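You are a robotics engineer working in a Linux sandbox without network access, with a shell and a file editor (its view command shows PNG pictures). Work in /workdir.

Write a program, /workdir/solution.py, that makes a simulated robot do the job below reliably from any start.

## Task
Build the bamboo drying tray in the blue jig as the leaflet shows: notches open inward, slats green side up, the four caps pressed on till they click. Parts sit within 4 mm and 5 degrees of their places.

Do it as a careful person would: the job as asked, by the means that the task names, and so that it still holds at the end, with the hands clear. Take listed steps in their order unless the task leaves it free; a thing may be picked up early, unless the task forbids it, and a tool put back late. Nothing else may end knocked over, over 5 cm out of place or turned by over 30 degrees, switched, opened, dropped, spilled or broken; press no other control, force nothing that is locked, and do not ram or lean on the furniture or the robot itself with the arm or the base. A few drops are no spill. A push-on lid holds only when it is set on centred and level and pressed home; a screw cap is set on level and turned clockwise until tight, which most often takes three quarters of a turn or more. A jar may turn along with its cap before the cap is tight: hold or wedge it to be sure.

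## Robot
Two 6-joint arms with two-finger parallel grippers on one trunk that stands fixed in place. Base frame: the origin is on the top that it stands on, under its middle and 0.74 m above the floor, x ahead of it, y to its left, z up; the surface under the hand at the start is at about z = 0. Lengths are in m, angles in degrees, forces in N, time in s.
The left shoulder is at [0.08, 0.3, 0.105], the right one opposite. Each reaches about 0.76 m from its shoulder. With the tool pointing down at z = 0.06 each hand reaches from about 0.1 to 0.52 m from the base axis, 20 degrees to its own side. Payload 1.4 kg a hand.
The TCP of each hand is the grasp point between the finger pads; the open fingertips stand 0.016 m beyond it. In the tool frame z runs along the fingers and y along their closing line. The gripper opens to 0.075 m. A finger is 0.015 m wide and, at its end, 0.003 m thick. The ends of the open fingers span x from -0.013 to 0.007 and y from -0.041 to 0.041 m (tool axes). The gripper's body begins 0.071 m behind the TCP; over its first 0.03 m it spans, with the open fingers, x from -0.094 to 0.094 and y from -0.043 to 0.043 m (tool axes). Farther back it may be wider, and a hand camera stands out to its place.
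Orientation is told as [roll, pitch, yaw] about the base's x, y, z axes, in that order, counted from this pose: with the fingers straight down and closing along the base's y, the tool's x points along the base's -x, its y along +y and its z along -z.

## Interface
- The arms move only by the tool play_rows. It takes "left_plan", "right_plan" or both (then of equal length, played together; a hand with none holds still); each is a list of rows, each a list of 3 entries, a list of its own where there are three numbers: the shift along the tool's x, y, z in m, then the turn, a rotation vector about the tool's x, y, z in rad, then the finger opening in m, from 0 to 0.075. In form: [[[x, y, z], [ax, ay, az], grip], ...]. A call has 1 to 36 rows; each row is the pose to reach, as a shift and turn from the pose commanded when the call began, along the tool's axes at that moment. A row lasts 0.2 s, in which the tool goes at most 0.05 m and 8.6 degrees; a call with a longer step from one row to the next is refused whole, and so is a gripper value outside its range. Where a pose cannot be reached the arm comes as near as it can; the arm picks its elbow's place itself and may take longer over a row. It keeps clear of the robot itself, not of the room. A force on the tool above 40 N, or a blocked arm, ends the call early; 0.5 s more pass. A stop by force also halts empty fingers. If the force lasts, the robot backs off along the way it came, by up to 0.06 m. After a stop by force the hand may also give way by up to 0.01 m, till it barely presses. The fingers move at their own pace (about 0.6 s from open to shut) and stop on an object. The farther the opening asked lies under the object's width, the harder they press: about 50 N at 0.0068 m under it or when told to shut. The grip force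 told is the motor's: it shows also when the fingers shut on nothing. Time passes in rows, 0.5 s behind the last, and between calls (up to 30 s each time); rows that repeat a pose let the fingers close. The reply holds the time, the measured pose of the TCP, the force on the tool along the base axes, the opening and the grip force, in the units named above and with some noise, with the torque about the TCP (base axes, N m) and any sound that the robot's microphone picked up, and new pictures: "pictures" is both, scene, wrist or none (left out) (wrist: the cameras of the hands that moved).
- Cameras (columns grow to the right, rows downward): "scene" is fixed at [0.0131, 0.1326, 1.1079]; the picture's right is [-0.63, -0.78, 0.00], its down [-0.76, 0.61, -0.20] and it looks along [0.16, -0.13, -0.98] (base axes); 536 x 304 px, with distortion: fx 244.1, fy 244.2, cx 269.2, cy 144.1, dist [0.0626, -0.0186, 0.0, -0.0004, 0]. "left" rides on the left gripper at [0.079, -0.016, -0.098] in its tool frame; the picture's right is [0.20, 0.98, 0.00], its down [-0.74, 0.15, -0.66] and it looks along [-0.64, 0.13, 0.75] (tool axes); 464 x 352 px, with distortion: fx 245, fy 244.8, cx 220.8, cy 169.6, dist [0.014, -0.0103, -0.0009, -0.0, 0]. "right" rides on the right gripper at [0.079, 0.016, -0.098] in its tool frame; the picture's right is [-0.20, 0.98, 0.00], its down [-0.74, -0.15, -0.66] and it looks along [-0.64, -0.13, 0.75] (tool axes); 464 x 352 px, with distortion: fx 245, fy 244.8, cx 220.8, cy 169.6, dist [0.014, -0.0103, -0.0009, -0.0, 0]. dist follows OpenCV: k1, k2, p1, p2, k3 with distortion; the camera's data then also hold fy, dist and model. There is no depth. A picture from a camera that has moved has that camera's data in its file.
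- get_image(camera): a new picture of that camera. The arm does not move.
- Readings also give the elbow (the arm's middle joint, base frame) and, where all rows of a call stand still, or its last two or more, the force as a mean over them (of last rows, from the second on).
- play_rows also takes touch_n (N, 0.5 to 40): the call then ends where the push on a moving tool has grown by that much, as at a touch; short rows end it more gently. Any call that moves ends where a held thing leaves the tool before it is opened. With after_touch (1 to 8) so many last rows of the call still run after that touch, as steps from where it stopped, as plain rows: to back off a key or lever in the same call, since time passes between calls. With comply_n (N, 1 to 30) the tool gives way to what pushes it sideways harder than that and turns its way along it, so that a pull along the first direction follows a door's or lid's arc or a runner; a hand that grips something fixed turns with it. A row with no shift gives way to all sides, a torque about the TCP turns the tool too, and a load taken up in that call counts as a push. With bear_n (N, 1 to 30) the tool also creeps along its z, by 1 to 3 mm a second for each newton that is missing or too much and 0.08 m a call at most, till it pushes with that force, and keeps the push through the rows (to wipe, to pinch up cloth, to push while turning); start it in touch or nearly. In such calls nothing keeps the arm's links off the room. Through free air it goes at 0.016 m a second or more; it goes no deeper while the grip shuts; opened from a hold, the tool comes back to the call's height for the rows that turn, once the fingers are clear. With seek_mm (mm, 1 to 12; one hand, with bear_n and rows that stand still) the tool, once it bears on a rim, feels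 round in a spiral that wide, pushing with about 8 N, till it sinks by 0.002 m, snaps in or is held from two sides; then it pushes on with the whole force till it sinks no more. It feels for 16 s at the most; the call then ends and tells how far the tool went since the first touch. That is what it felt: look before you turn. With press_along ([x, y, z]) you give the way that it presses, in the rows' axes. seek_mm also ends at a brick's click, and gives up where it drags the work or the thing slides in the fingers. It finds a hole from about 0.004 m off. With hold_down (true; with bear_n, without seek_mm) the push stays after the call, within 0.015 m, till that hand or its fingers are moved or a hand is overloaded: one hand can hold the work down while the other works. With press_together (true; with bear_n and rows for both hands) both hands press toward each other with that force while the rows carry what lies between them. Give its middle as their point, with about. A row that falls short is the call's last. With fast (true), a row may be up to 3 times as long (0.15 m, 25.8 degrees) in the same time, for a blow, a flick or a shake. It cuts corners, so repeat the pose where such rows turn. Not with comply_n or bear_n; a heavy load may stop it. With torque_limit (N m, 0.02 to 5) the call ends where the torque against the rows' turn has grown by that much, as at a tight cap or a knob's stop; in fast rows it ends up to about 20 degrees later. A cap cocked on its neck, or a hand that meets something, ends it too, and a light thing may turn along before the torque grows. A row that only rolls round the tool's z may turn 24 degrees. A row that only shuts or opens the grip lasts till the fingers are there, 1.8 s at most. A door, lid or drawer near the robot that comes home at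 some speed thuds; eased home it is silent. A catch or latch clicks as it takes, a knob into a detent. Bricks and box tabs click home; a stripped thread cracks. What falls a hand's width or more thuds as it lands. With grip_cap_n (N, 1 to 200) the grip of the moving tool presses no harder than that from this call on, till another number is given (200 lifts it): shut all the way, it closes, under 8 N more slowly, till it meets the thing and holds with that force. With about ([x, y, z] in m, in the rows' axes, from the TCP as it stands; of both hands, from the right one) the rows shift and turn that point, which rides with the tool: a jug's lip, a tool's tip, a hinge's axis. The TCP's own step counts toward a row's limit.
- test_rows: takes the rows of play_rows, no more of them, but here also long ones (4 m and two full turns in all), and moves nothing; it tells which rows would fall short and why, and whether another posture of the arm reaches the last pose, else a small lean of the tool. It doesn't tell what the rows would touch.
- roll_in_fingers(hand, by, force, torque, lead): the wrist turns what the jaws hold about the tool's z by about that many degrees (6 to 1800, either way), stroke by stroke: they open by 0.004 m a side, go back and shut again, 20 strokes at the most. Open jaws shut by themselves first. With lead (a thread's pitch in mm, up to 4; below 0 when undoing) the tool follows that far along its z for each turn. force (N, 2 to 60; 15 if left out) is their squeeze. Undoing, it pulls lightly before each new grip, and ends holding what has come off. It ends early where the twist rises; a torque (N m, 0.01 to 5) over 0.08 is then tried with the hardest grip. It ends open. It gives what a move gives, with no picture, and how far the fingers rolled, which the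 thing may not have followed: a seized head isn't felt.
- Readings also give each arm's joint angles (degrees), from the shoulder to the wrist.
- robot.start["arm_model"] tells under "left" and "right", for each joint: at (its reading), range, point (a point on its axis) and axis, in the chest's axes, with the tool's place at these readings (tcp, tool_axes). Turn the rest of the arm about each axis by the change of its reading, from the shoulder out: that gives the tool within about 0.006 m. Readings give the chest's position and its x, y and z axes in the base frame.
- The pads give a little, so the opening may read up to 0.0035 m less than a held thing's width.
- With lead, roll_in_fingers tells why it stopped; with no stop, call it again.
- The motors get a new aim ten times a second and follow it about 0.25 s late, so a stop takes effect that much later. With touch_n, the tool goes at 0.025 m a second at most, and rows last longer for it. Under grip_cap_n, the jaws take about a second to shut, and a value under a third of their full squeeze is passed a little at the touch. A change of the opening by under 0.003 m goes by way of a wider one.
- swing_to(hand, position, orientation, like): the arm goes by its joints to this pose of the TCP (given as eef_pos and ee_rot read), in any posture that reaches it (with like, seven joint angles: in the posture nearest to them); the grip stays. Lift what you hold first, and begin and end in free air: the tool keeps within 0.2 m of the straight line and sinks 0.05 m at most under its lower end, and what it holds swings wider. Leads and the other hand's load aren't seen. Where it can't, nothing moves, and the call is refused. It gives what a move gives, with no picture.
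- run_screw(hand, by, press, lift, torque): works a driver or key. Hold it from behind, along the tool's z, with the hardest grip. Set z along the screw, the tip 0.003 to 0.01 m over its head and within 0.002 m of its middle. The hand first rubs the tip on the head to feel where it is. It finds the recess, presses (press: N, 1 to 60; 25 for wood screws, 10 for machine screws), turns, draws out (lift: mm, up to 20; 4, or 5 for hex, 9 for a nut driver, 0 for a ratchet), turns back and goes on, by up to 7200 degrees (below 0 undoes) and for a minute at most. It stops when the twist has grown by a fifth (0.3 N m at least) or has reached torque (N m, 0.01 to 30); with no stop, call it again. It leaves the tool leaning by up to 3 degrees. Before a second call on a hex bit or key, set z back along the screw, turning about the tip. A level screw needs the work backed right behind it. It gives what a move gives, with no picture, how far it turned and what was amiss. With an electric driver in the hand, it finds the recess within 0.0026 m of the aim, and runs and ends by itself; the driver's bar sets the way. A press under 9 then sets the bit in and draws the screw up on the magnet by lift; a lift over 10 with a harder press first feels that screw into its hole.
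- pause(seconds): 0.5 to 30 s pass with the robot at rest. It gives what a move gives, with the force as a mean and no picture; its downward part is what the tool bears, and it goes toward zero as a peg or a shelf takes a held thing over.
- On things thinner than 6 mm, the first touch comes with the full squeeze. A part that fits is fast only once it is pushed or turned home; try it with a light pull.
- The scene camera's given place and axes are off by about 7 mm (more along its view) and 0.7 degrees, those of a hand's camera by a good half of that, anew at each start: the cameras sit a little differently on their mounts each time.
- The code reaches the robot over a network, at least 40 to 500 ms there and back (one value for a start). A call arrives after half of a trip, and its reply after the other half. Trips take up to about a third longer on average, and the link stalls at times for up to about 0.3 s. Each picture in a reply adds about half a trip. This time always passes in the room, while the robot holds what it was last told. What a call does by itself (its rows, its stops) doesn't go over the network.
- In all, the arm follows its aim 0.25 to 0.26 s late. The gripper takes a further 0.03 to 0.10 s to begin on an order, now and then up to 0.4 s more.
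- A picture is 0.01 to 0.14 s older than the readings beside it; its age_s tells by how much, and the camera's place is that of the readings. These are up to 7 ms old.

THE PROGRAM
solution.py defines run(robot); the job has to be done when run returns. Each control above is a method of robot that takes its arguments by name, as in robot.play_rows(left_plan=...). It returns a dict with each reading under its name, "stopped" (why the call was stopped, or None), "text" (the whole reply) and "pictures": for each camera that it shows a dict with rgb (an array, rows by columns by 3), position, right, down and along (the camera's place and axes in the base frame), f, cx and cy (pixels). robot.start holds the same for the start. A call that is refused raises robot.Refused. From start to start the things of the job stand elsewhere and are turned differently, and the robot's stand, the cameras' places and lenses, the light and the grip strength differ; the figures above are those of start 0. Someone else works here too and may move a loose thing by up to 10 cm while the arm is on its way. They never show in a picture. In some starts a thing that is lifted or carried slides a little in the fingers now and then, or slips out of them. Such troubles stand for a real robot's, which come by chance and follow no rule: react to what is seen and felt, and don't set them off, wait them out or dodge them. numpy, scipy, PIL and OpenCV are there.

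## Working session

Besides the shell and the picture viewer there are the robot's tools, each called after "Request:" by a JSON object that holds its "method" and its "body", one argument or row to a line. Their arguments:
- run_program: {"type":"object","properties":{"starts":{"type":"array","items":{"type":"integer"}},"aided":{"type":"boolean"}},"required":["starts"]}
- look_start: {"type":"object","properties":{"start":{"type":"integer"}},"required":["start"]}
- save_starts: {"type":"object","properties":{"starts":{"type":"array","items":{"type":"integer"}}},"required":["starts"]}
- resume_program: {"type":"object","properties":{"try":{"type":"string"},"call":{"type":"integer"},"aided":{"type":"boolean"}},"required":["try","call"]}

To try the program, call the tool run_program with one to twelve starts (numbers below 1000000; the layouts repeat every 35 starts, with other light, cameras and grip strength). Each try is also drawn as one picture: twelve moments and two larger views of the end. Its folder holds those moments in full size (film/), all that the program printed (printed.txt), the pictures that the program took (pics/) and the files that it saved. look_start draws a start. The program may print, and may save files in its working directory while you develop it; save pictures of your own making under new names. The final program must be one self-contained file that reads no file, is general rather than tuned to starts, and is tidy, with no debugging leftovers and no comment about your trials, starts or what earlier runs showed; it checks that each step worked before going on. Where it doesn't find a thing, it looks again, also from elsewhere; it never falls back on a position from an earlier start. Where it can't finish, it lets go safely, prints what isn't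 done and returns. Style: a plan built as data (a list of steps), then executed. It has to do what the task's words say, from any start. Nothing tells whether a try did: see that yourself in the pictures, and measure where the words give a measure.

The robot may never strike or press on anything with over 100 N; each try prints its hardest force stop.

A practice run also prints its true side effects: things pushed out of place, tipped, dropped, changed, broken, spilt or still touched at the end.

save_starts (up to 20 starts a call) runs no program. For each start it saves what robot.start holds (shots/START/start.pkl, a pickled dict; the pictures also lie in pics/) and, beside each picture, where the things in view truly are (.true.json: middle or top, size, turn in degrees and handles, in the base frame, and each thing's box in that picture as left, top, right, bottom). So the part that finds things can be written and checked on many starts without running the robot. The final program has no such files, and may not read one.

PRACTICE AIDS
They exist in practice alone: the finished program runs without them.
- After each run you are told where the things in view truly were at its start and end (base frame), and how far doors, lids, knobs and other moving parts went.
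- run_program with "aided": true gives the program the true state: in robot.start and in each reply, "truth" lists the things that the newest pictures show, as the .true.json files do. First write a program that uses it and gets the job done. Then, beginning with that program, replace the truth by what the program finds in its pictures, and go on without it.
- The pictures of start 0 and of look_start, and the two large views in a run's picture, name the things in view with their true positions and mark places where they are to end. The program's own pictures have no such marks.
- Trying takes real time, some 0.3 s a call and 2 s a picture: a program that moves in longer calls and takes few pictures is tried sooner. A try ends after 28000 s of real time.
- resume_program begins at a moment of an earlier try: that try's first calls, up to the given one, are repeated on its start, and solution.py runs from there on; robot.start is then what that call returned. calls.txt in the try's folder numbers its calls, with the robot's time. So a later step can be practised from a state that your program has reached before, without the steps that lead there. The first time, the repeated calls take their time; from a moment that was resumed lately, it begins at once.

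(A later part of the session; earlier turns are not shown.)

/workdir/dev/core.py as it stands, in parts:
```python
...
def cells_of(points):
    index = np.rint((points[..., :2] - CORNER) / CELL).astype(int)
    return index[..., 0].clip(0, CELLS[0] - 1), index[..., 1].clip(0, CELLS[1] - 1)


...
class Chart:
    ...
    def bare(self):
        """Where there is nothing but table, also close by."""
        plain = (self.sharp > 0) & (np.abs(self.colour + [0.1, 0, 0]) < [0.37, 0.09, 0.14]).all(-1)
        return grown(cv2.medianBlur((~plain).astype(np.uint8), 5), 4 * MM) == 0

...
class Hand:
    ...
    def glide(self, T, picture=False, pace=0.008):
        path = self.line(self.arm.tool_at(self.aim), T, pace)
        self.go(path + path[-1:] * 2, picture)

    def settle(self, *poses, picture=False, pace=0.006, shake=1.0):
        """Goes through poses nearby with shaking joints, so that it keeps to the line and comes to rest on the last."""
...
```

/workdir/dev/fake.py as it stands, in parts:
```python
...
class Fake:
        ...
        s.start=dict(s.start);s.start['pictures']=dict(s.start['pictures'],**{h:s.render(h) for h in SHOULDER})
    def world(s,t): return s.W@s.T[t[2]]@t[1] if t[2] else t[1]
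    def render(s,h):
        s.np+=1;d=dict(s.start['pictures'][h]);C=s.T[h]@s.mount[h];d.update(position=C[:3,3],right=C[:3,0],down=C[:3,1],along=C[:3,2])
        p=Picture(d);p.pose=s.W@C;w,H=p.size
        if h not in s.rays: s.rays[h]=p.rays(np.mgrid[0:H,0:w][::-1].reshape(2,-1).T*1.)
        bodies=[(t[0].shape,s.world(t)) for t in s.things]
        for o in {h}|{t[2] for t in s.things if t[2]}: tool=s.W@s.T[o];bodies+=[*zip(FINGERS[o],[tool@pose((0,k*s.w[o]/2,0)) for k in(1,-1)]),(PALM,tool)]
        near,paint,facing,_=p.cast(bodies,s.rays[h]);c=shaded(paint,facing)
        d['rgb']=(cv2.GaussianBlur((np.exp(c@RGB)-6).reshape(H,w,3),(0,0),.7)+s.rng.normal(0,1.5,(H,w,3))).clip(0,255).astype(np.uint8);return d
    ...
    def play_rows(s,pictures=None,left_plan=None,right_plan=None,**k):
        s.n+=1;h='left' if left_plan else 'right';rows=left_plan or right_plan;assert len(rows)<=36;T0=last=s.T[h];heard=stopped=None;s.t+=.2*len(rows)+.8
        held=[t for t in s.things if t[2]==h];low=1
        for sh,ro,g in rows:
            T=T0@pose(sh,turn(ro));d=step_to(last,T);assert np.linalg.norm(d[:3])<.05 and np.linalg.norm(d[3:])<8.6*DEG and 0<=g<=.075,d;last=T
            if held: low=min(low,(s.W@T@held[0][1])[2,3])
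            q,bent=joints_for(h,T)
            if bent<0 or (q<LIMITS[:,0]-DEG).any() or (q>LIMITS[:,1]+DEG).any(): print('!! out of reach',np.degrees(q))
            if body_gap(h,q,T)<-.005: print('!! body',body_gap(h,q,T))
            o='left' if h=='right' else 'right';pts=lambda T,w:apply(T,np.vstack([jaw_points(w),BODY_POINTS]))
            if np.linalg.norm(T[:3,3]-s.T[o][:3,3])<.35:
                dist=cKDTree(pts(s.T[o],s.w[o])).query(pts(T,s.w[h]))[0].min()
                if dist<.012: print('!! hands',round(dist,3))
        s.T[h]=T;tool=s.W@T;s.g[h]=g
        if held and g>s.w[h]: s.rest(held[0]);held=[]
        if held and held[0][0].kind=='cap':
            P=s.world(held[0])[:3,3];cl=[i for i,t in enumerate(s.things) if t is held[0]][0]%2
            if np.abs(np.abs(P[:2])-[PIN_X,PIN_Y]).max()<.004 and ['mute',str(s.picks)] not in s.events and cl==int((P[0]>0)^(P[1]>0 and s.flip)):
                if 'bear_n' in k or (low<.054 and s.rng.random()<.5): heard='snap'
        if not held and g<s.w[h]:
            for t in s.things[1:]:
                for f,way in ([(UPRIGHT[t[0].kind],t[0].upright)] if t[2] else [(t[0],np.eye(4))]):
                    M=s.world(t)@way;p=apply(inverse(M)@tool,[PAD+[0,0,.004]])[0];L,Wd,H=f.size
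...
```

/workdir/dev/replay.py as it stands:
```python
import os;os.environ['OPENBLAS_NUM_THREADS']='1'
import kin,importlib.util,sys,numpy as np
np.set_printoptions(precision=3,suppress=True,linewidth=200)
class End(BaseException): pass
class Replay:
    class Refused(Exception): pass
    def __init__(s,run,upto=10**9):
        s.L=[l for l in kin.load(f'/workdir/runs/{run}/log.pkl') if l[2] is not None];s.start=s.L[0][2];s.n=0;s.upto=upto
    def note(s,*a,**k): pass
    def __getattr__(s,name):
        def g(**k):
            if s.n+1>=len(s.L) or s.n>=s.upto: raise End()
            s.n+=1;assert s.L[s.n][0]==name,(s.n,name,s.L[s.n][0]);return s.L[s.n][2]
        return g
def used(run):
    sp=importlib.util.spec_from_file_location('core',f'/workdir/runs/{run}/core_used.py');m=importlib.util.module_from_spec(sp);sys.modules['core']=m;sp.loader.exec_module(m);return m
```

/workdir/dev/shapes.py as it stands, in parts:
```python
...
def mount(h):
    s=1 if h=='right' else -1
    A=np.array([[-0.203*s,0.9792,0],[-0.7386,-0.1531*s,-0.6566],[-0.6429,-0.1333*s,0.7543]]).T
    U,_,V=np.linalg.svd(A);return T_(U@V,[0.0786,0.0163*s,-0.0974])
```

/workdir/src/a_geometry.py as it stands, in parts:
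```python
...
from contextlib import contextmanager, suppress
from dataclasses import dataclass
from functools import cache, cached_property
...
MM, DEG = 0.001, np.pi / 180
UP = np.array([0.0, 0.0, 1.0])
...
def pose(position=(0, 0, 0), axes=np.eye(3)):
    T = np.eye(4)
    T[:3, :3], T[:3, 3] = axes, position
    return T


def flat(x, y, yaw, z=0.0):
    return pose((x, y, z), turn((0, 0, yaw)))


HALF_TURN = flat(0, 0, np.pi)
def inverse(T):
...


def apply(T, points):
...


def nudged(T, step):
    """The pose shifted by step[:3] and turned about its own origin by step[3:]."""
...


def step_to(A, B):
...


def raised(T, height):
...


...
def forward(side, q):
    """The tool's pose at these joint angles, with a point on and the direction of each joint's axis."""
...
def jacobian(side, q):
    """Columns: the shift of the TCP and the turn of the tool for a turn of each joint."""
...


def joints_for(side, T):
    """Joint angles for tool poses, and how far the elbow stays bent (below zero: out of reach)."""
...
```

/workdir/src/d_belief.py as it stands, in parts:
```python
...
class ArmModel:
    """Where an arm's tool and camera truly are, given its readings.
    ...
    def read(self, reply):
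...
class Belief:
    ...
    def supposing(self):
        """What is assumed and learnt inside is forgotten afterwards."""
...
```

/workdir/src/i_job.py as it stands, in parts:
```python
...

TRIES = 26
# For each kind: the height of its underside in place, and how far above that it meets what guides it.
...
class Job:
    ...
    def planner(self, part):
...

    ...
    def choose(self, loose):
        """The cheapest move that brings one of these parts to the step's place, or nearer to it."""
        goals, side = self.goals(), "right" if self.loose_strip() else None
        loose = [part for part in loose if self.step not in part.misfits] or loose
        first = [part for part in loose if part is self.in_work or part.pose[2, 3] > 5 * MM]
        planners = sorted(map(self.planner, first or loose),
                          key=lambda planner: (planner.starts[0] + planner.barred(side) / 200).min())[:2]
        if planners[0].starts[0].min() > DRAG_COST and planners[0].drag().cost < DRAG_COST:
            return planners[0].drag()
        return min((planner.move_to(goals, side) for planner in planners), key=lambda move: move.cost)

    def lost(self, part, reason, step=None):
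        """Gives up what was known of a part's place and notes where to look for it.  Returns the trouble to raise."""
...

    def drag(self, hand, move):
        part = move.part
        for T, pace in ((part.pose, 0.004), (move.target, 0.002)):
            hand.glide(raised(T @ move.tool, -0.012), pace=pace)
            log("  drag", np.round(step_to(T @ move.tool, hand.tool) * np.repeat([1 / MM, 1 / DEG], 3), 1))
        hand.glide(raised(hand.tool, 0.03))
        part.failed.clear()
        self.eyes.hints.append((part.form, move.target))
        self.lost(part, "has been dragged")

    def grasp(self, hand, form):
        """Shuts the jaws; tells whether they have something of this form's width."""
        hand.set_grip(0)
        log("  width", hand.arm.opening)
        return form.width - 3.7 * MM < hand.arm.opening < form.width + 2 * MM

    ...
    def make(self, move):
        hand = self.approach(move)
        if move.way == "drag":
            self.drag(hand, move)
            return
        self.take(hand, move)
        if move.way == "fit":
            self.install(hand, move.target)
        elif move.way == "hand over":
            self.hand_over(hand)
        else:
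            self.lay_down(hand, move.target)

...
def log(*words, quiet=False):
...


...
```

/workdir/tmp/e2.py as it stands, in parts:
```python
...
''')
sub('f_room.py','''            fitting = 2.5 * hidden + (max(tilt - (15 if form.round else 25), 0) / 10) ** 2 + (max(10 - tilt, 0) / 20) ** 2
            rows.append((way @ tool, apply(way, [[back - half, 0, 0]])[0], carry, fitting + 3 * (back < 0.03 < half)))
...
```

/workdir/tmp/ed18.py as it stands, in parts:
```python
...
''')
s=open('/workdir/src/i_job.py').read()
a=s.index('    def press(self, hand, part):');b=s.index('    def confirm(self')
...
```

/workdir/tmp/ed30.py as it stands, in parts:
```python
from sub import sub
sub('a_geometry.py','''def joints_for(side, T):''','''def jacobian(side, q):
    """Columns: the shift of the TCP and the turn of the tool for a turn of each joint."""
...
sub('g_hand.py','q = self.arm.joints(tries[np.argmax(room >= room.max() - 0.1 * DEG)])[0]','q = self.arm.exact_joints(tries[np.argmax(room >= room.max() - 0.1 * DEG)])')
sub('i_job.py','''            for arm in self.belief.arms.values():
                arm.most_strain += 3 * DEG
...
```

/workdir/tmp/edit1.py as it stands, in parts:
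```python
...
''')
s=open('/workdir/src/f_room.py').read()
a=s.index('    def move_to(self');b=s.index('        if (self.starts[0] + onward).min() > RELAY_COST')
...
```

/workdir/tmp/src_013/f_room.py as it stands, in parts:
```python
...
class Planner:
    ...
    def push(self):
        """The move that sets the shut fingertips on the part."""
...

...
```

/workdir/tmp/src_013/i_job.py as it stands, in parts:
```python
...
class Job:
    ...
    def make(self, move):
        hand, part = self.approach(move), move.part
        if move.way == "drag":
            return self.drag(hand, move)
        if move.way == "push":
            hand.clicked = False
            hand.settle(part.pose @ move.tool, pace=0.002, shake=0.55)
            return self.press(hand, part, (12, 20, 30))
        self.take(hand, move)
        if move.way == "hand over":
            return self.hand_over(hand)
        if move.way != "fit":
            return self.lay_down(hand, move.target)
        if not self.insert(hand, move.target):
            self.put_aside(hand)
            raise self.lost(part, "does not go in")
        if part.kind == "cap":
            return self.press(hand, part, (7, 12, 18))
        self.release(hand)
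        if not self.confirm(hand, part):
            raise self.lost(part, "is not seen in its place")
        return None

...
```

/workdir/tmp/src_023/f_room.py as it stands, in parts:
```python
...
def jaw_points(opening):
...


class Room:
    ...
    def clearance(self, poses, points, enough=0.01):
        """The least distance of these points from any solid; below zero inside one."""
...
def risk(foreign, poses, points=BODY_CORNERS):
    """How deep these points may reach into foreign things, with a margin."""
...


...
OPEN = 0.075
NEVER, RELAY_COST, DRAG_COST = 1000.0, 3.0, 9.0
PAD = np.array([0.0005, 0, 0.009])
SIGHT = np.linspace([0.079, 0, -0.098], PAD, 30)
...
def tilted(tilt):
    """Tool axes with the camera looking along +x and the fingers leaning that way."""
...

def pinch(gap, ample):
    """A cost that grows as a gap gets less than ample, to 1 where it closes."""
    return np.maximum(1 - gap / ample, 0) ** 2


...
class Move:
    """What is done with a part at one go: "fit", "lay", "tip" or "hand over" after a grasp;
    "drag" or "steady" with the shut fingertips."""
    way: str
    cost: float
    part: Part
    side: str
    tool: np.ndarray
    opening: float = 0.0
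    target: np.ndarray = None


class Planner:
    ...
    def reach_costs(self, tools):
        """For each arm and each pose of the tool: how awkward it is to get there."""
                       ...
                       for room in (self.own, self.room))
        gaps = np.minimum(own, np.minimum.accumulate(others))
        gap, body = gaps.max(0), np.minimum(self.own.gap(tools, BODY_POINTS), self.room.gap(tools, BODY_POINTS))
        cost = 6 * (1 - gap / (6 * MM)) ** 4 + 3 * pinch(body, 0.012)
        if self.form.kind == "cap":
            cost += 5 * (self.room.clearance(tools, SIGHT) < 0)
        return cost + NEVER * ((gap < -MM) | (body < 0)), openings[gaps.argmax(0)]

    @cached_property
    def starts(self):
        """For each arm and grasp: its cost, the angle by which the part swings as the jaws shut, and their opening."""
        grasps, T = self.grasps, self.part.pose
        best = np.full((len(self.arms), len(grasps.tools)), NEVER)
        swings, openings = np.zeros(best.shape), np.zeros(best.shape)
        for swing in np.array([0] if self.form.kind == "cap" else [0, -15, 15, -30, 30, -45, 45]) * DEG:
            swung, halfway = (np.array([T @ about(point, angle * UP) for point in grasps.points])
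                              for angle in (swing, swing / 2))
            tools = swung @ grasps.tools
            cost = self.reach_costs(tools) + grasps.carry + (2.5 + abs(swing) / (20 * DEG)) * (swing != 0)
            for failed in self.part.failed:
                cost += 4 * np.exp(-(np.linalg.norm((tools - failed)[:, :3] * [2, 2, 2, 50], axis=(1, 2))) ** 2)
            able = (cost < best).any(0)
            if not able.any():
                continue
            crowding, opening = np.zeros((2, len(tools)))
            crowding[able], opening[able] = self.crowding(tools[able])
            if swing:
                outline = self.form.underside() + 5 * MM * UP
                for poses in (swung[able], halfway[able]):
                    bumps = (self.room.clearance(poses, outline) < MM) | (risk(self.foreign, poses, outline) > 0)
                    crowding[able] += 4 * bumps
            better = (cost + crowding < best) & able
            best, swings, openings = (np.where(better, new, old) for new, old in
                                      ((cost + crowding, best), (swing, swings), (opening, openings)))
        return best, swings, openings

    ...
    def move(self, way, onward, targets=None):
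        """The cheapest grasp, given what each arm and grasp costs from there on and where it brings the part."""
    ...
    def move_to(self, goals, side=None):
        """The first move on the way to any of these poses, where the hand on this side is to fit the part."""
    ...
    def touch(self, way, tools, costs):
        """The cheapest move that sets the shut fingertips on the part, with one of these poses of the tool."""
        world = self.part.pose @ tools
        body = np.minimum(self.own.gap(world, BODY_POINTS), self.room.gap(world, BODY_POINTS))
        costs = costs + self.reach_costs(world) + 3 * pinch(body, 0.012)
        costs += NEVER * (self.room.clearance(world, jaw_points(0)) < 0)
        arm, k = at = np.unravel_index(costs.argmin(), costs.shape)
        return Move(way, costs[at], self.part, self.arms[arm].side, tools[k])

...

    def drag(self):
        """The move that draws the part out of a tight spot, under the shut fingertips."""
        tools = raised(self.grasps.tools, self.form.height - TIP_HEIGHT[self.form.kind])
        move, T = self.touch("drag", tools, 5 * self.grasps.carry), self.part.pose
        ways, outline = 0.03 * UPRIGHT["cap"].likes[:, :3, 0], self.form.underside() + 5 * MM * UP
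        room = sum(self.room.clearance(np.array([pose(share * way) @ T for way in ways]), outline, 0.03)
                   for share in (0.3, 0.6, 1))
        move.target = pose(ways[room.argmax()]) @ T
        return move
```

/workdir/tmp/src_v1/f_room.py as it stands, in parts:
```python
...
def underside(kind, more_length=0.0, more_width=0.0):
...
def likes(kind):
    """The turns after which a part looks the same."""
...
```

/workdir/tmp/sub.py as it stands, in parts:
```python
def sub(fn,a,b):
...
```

```bash
cd /workdir/tmp; cat > ed31.py <<'EOF'
from sub import sub
sub('f_room.py','NEVER, RELAY_COST, DRAG_COST = 1000.0, 3.0, 9.0','NEVER, RELAY_COST, TIGHT = 1000.0, 3.0, 9.0')
sub('f_room.py','''def pinch(gap, ample):''','''@cache
def pushers(form):
    """Poses of the tool with the shut fingertips just behind a part's end, in the part's frame; and their costs."""
    rows = []
    for tilt, yaw, aside in product((0, 10, 20, 28, 36, 42), range(0, 360, 90), (0, -3 * MM, 3 * MM)):
        axes = flat(0, 0, yaw * DEG) @ tilted(tilt * DEG)
        x, y, z = apply(axes, jaw_points(0)).T
        tip, front = z < z.min() + 3 * MM, x[z < z.min() + form.height].max()
        tool = pose((-form.length / 2 - 6 * MM - front, aside - y[tip].mean(), 2.5 * MM - z.min())) @ axes
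        rows.append((tool, ((front - x[tip].max()) / (5 * MM)) ** 2 + ((tilt - 18) / 45) ** 2 + 200 * abs(aside)))
    return [np.array(column) for column in zip(*rows)]


def pinch(gap, ample):''')
sub('f_room.py','''    "drag" or "steady" with the shut fingertips."""''','''    "push" or "steady" with the shut fingertips.  The tool's pose, and a push's target, are in the part's frame."""''')
sub('f_room.py','''    @cached_property
    def starts(self):''','''    def tried(self, tools):
        """A cost for poses of the tool like those that came to nothing."""
        return sum(4 * np.exp(-(((tools - failed)[:, :3] * [2, 2, 2, 50]) ** 2).sum((1, 2)))
                   for failed in self.part.failed)

    @cached_property
    def starts(self):''')
sub('f_room.py','''            for failed in self.part.failed:
                cost += 4 * np.exp(-(np.linalg.norm((tools - failed)[:, :3] * [2, 2, 2, 50], axis=(1, 2))) ** 2)
''','''            cost += self.tried(tools)
''')
sub('f_room.py','"""The cheapest move that sets the shut fingertips on the part, with one of these poses of the tool."""','"""The cheapest move that brings the shut fingertips to the part, with one of these poses of the tool."""')
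s=open('/workdir/src/f_room.py').read();a=s.index('    def drag(self):')
s=s[:a]+'''    def pushes(self):
        """Moves that shove the part along, each way and by several lengths."""
        (behind, costs), outline = pushers(self.form), self.form.underside() + 5 * MM * UP
        ways = self.form.likes[::3] if self.form.round else (np.eye(4), HALF_TURN)
        for way, length in product(ways, (0.03, 0.06, 0.09, 0.12)):
            shifts = np.array([pose(share * length * way[:3, 0]) for share in np.linspace(0, 1, 6)])
            path, tools = self.part.pose @ shifts, way @ behind
            world = path[:, None] @ tools
            fingers = np.min([self.room.clearance(poses, jaw_points(0)) for poses in world], 0)
            rubbing = np.maximum(-self.room.clearance(path, outline), 0) / (2 * MM)
            hazard = (rubbing ** 2 + 300 * risk(self.foreign, path, outline)).max()
            hazard += 3 - 3 * self.bare[cells_of(apply(path[-1], outline))].mean()
            on_the_way = self.reach_costs(world).max(1) + 4 * pinch(fingers, 6 * MM) + self.tried(world[0])
            yield replace(self.touch("push", tools, costs + on_the_way + hazard + 10 * length), target=shifts[-1])

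'''
open('/workdir/src/f_room.py','w').write(s)
sub('a_geometry.py','from dataclasses import dataclass','from dataclasses import dataclass, replace')
sub('i_job.py','''        if planners[0].starts[0].min() > DRAG_COST and planners[0].drag().cost < DRAG_COST:
            return planners[0].drag()
        return min((planner.move_to(goals, side) for planner in planners), key=lambda move: move.cost)
''','''        moves = [planner.move_to(goals, side) for planner in planners]
        if planners[0].starts[0].min() > TIGHT:
            moves += [self.followed_up(push, goals, side) for push in planners[0].pushes() if push.cost < 2 * TIGHT]
        return min(moves, key=lambda move: move.cost)

    def followed_up(self, push, goals, side):
        """The push, with the cost of what follows it counted in."""
        with self.belief.supposing():
            push.part.anchor = push.part.pose @ push.target
            return replace(push, cost=push.cost + self.planner(push.part).move_to(goals, side).cost)
''')
s=open('/workdir/src/i_job.py').read();a=s.index('    def drag(self, hand, move):');b=s.index('    def grasp(self')
s=s[:a]+'''    def push(self, hand, move):
        """Shoves the part along; it is then looked for anew."""
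        part, target = move.part, move.part.pose @ move.target
        start, end = part.pose @ move.tool, target @ move.tool
        hand.settle(start, pace=0.002, shake=0.55)
        log("  push start", np.round(step_to(start, hand.tool) * np.repeat([1 / MM, 1 / DEG], 3), 1))
        hand.settle(end, pace=0.002, shake=0)
        log("  push end", np.round(step_to(end, hand.tool) * np.repeat([1 / MM, 1 / DEG], 3), 1))
        hand.glide(raised(nudged(end, 0.2 * step_to(end, start)), 0.03), pace=0.004)
        self.eyes.hints.append((part.form, target))
        self.lost(part, "has been pushed")

'''+s[b:]
open('/workdir/src/i_job.py','w').write(s)
sub('i_job.py','''        if move.way == "drag":
            self.drag(hand, move)''','''        if move.way == "push":
            self.push(hand, move)''')
sub('i_job.py','TRIES = 26','TRIES = 36')
# the fake: arm errors and pushing
s=open('/workdir/dev/fake.py').read()
s=s.replace("    def world(s,t): return s.W@s.T[t[2]]@t[1] if t[2] else t[1]",'''    def tq(s,h,T):
        q=joints_for(h,T)[0];z=np.array([.2,.3,-.2,float(os.environ.get('Z','0,0').split(',')[h=='right']),1,-2])*DEG;J=jacobian(h,q)
        return q+z+np.linalg.solve(J.T@J+1e-4*np.eye(6),J[:3].T)@ArmModel.TAKEN_BACK@z
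    def true(s,h,T=None): return s.W@forward(h,s.tq(h,s.T[h] if T is None else T))[0]
    def world(s,t): return s.true(t[2])@t[1] if t[2] else t[1]''')
s=s.replace("p.pose=s.W@C;","p.pose=s.true(h)@s.mount[h];").replace("tool=s.W@s.T[o];","tool=s.true(o);").replace("(s.W@T@held[0][1])","(s.true(h,T)@held[0][1])").replace("tool=s.W@T;s.g","tool=s.true(h);s.g")
s=s.replace("assert np.linalg.norm(d[:3])<.05 and np.linalg.norm(d[3:])<8.6*DEG and 0<=g<=.075,d;last=T","""assert np.linalg.norm(d[:3])<.05 and np.linalg.norm(d[3:])<8.6*DEG and 0<=g<=.075,d
            tq=s.tq(h,T)/DEG
            if tq[3]>91 or tq[2]<0: print('!! true limit',tq.round())
            if not held and s.w[h]<.001 and g==0:
                tips=apply(s.true(h,T),jaw_points(0));mv=(s.true(h,T)-s.true(h,last))[:3,3]*[1,1,0]
                for t in s.things[1:]:
                    if not t[2] and t[1][2,3]<.001:
                        p=apply(inverse(t[1]),tips);L,Wd,H=t[0].size
                        for _ in range(12):
                            if ((abs(p[:,0])<L/2)&(abs(p[:,1])<Wd/2)&(p[:,2]<H-.002)).any(): t[1]=t[1]@pose((np.sign(-p[:,0].mean())*.0005,0,0));p=apply(inverse(t[1]),tips)
            last=T""")
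open('/workdir/dev/fake.py','w').write(s)
EOF
python3 ed31.py; cd ..; python3 dev/make.py; awk 'length>120 && !/log\(/' src/*.py; cd dev; (Z=-7,5 python3 fake.py 22 > ../tmp/f22.txt 2>&1 &  Z=5,-4 python3 fake.py 10 > ../tmp/f10.txt 2>&1; wait); for f in ../tmp/f22.txt ../tmp/f10.txt; do grep -E "While|!!|push|Not done|calls|Error|line " $f | cut -c1-190 | uniq | head -30; done
```

```text
241 15 65 | fit the slat at x = +0.000, y = +0.108 of the jig: push right cost 3.3 form 0 tilt 20 at -0.088 opening 0.000 from [0.111 0.065 0.   ]
While trying to fit the slat at x = +0.000, y = +0.108 of the jig: the slat is not where it was
252 15 80 | fit the slat at x = +0.000, y = +0.108 of the jig: push right cost 7.3 form 0 tilt 20 at -0.088 opening 0.000 from [0.111 0.065 0.   ]
While trying to fit the slat at x = +0.000, y = +0.108 of the jig: the slat is not where it was
262 15 97 | fit the slat at x = +0.000, y = +0.108 of the jig: push right cost 8.1 form 0 tilt 28 at -0.088 opening 0.000 from [0.109 0.078 0.003]
While trying to fit the slat at x = +0.000, y = +0.108 of the jig: the slat is not where it was
273 15 115 | fit the slat at x = +0.000, y = +0.108 of the jig: push right cost 14.4 form 0 tilt 20 at -0.088 opening 0.000 from [0.111 0.065 0.   ]
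While trying to fit the slat at x = +0.000, y = +0.108 of the jig: the slat is not where it was
283 15 132 | fit the slat at x = +0.000, y = +0.108 of the jig: push right cost 17.5 form 0 tilt 20 at -0.088 opening 0.000 from [ 0.111  0.065 -0.   ]
While trying to fit the slat at x = +0.000, y = +0.108 of the jig: the slat is not where it was
While trying to fit the slat at x = +0.000, y = +0.108 of the jig: the slat lies otherwise than it did
While trying to fit the slat at x = +0.000, y = +0.108 of the jig: the slat did not come between the fingers
While trying to fit the slat at x = +0.000, y = +0.108 of the jig: the slat cannot be taken where it is seen
347 15 222 | fit the slat at x = +0.000, y = +0.108 of the jig: push right cost 31.0 form 0 tilt 10 at -0.088 opening 0.000 from [ 0.111  0.065 -0.   ]
While trying to fit the slat at x = +0.000, y = +0.108 of the jig: the slat is not where it was
356 15 242 | fit the slat at x = +0.000, y = +0.108 of the jig: push right cost 14.4 form 0 tilt 10 at -0.096 opening 0.000 from [0.107 0.062 0.006]
361 15 242 |   push start [ 0.  0. -0.  0. -0. -0.]
362 15 242 |   push end [ 0. -0. -0.  0.  0. -0.]
calls 510 pics 331 simtime 2360.1999999999957 cpu 288.0041627883911
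!! true limit [-62.  37.  43.  91.   9. -34.]
234 14 72 | fit the slat at x = +0.000, y = +0.108 of the jig: push right cost 3.1 form 0 tilt 10 at -0.088 opening 0.000 from [ 0.016  0.164 -0.   ]
237 14 72 |   push start [ 0.  0. -0.  0. -0.  0.]
239 14 72 |   push end [ 0.  0. -0.  0.  0.  0.]
calls 396 pics 244 simtime 1683.799999999998 cpu 121.32768106460571
```

```bash
cd /workdir; grep -A12 -m1 "push right" tmp/f22.txt | cut -c1-150; grep -n "def shows" -A22 src/c_picture.py
```

```text
241 15 65 | fit the slat at x = +0.000, y = +0.108 of the jig: push right cost 3.3 form 0 tilt 20 at -0.088 opening 0.000 from [0.111 0.065 0.   ]
243 15 65 |     try 0.0 offset 0 shows 0.50
243 15 66 |     try 0.0 offset 0 shows 0.50
243 15 66 |     try 0.0 offset 0 shows 0.50
243 15 66 |    look 0.94 [0.0, 0.0, 0.0] took 0 0
While trying to fit the slat at x = +0.000, y = +0.108 of the jig: the slat is not where it was
252 15 77 |   trial slat 0 0.81 [0.111 0.065 0.   ] 90 1
252 15 77 |   FOUND
252 15 77 |   trial slat 0 0.79 [0.111 0.065 0.   ] 90 0
252 15 77 |   trial slat 0 0.59 [0.108 0.088 0.005] 90 0
252 15 77 |   trial slat 0 0.38 [ 0.001 -0.024  0.038] -1 0
252 15 77 |   trial slat 0 0.37 [0.088 0.088 0.032] 82 0
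252 15 77 |   trial slat 0 0.18 [ 0.001 -0.023  0.039] 0 0
94:    def shows(self, number):
95-        """Where this body would change the picture's colour: the share that does have its colour."""
96-        bodies, (shape, T) = self.bodies, self.bodies[number]
97-        pixels = self.pixels(self.local(apply(T, shape.inside)))
98-        pixels = pixels[((pixels > 0) & (pixels < self.size - 1)).all(1)]
99-        if not len(pixels):
100-            return 0.0
101-        rays, seen = self.rays(pixels), colours(self.sample(pixels[None])[0]) - self.tint
102-        new, old = (shaded(*self.cast(some, rays)[1:3]) for some in (bodies, bodies[:number] + bodies[number + 1:]))
103-        off_new, off_old = unlike(seen, new, 1.0), unlike(seen, old)
104-        telling = (unlike(new, old) > 2) | (off_new > 4)
105-        return ((off_new < np.minimum(off_old, 4))[telling].sum() + 4) / (telling.sum() + 8)
106-
107-    def offset(self, number, form):
108-        """How far along its length this body has to go to cover just the stretch that shows its colour."""
109-        shape, T = self.bodies[number]
110-        count = round(form.length / MM)
111-        along = (np.arange(count + 200) - count / 2 - 99.5) * MM
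112-        line = along[:, None] * [1, 0, 0] + shape.inside[0, 2] * UP
113-        local = self.local(apply(T, np.vstack([line + [0, y, 0] for y in (-2.5 * MM, 0, 2.5 * MM)])))
114-        pixels, depth = self.pixels(local), np.maximum(local[:, 2], MM)
115-        near, paint, facing, _ = self.cast(self.bodies[:number] + self.bodies[number + 1:], local / depth[:, None])
116-        visible = (depth > 0.03) & (near * depth < 1) & ((pixels > 0) & (pixels < self.size - 1)).all(1)
```

```bash
cd /workdir/tmp; cat > ed32.py <<'EOF'
from sub import sub
sub('f_room.py','''            fingers = np.min([self.room.clearance(poses, jaw_points(0)) for poses in world], 0)
''','''            fingers, sight = (np.array([self.room.clearance(poses, points) for poses in world])
                              for points in (jaw_points(0), SIGHT))
''')
sub('f_room.py','''            on_the_way = self.reach_costs(world).max(1) + 4 * pinch(fingers, 6 * MM) + self.tried(world[0])
''','''            on_the_way = (self.reach_costs(world) + 4 * pinch(fingers, 6 * MM) + 12 * (sight < MM)).max(1)
            on_the_way += self.tried(world[0])
''')
EOF
python3 ed32.py; cd ..; python3 dev/make.py; awk 'length>120 && !/log\(/' src/*.py; cd dev; (Z=-7,5 python3 fake.py 22 > ../tmp/f22.txt 2>&1 &  Z=3,-4 python3 fake.py 20 > ../tmp/f20.txt 2>&1; wait); for f in ../tmp/f22.txt ../tmp/f20.txt; do grep -E "While|!!|push|Not done|calls|Error|line " $f | cut -c1-190 | uniq | head -30; grep -E "\| fit" $f | awk '$(NF-13)>6 || 1' | grep -E "cost ([6-9]|[0-9][0-9])" | cut -c1-170; done
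```

```text
Still running in the background as job /tmp/bash_jobs.1000/3a729df1d1b9 (pid 8178).
```

```bash
cd /workdir; cat /tmp/bash_jobs.1000/3a729df1d1b9/rc 2>/dev/null; ps aux | grep fake.py | grep -v grep | cut -c1-150; for f in tmp/f22.txt tmp/f20.txt; do echo == $f; wc -l $f; grep -E "While|!!|push|Not done|calls|Error" $f | cut -c1-200 | tail -20; done
```

```text
== tmp/f22.txt
1455 tmp/f22.txt
241 15 69 | fit the slat at x = +0.000, y = +0.108 of the jig: push right cost 15.3 form 0 tilt 20 at -0.088 opening 0.000 from [0.111 0.065 0.   ]
While trying to fit the slat at x = +0.000, y = +0.108 of the jig: the slat is not where it was
While trying to fit the slat at x = +0.000, y = +0.108 of the jig: the slat cannot be taken where it is seen
While trying to fit the slat at x = +0.000, y = +0.108 of the jig: the slat cannot be taken where it is seen
While trying to fit the slat at x = +0.000, y = +0.108 of the jig: the slat cannot be taken where it is seen
While trying to fit the slat at x = +0.000, y = +0.108 of the jig: the slat cannot be taken where it is seen
While trying to fit the slat at x = +0.000, y = +0.108 of the jig: the slat cannot be taken where it is seen
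While trying to fit the slat at x = +0.000, y = +0.108 of the jig: the slat did not come between the fingers
While trying to fit the slat at x = +0.000, y = +0.108 of the jig: the slat cannot be taken where it is seen
While trying to fit the slat at x = +0.000, y = +0.108 of the jig: the slat cannot be taken where it is seen
While trying to fit the slat at x = +0.000, y = +0.108 of the jig: the slat lies otherwise than it did
While trying to fit the slat at x = +0.000, y = +0.108 of the jig: the slat did not come between the fingers
337 16 252 | fit the slat at x = +0.000, y = +0.108 of the jig: push right cost 10.8 form 0 tilt 36 at -0.097 opening 0.000 from [0.109 0.065 0.001]
341 16 253 |   push start [ 0.  0. -0.  0.  0.  0.]
343 16 253 |   push end [-0.  0. -0.  0.  0.  0.]
calls 486 pics 308 simtime 2232.7999999999975 cpu 302.83442640304565
== tmp/f20.txt
1279 tmp/f20.txt
While trying to fit the slat at x = +0.000, y = +0.108 of the jig: the slat is not where it was
```

```bash
cd /workdir; tail -5 tmp/f20.txt | cut -c1-220; echo; grep -nE "x = \+0.000, y = \+0.108" tmp/f22.txt | cut -c1-220 | head -60; wc -l src/*.py
```

```text
721 14 661 |   trial slat 1 -0.22 [-0.078  0.078  0.046] -72 1
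721 14 661 |   trial slat 1 -0.24 [ 0.    -0.038  0.045] -177 1
721 14 661 |   trial slat 1 -0.24 [ 0.056 -0.004  0.046] 90 1
721 14 661 |   trial slat 1 -0.24 [ 0.056 -0.004  0.046] -90 1
721 14 661 |   trial slat 2 -0.24 [ 0.06  -0.005  0.046] 89 1

560:241 15 69 | fit the slat at x = +0.000, y = +0.108 of the jig: push right cost 15.3 form 0 tilt 20 at -0.088 opening 0.000 from [0.111 0.065 0.   ]
565:While trying to fit the slat at x = +0.000, y = +0.108 of the jig: the slat is not where it was
600:252 15 85 | fit the slat at x = +0.000, y = +0.108 of the jig: fit left cost 1000.0 form 0 tilt 10 at -0.042 opening 0.000 from [0.111 0.065 0.   ]
601:While trying to fit the slat at x = +0.000, y = +0.108 of the jig: the slat cannot be taken where it is seen
640:259 15 103 | fit the slat at x = +0.000, y = +0.108 of the jig: fit left cost 1000.0 form 0 tilt 10 at -0.042 opening 0.000 from [ 0.111  0.065 -0.   ]
641:While trying to fit the slat at x = +0.000, y = +0.108 of the jig: the slat cannot be taken where it is seen
693:266 15 124 | fit the slat at x = +0.000, y = +0.108 of the jig: fit left cost 1000.0 form 0 tilt 10 at -0.042 opening 0.000 from [0.111 0.065 0.   ]
694:While trying to fit the slat at x = +0.000, y = +0.108 of the jig: the slat cannot be taken where it is seen
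743:273 15 144 | fit the slat at x = +0.000, y = +0.108 of the jig: fit left cost 1000.0 form 0 tilt 10 at -0.042 opening 0.000 from [0.11  0.066 0.002]
744:While trying to fit the slat at x = +0.000, y = +0.108 of the jig: the slat cannot be taken where it is seen
773:280 15 158 | fit the slat at x = +0.000, y = +0.108 of the jig: fit left cost 1000.0 form 0 tilt 10 at -0.042 opening 0.000 from [0.111 0.065 0.   ]
774:While trying to fit the slat at x = +0.000, y = +0.108 of the jig: the slat cannot be taken where it is seen
816:287 15 174 | fit the slat at x = +0.000, y = +0.108 of the jig: fit left cost 8.9 form 0 tilt 10 at 0.042 opening 0.015 from [0.107 0.06  0.009]
827:While trying to fit the slat at x = +0.000, y = +0.108 of the jig: the slat did not come between the fingers
865:303 16 191 | fit the slat at x = +0.000, y = +0.108 of the jig: fit left cost 1000.0 form 0 tilt 10 at -0.042 opening 0.000 from [ 0.111  0.065 -0.   ]
866:While trying to fit the slat at x = +0.000, y = +0.108 of the jig: the slat cannot be taken where it is seen
908:311 16 208 | fit the slat at x = +0.000, y = +0.108 of the jig: fit left cost 1000.0 form 0 tilt 10 at -0.042 opening 0.000 from [ 0.111  0.065 -0.   ]
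909:While trying to fit the slat at x = +0.000, y = +0.108 of the jig: the slat cannot be taken where it is seen
951:319 16 229 | fit the slat at x = +0.000, y = +0.108 of the jig: fit left cost 9.9 form 0 tilt 20 at 0.043 opening 0.015 from [0.108 0.058 0.007]
955:While trying to fit the slat at x = +0.000, y = +0.108 of the jig: the slat lies otherwise than it did
956:323 16 231 | fit the slat at x = +0.000, y = +0.108 of the jig: fit left cost 7.7 form 0 tilt 36 at 0.028 opening 0.017 from [0.108 0.071 0.008]
968:While trying to fit the slat at x = +0.000, y = +0.108 of the jig: the slat did not come between the fingers
1010:337 16 252 | fit the slat at x = +0.000, y = +0.108 of the jig: push right cost 10.8 form 0 tilt 36 at -0.097 opening 0.000 from [0.109 0.065 0.001]
1080:352 16 270 | fit the slat at x = +0.000, y = +0.108 of the jig: fit left cost 1.4 form 0 tilt 28 at 0.027 opening 0.026 from [0.11 0.15 0.  ]
   154 src/a_geometry.py
   151 src/b_shapes.py
   215 src/c_picture.py
   256 src/d_belief.py
   137 src/e_chart.py
   370 src/f_room.py
   173 src/g_hand.py
   335 src/h_eyes.py
   499 src/i_job.py
  2290 total
```

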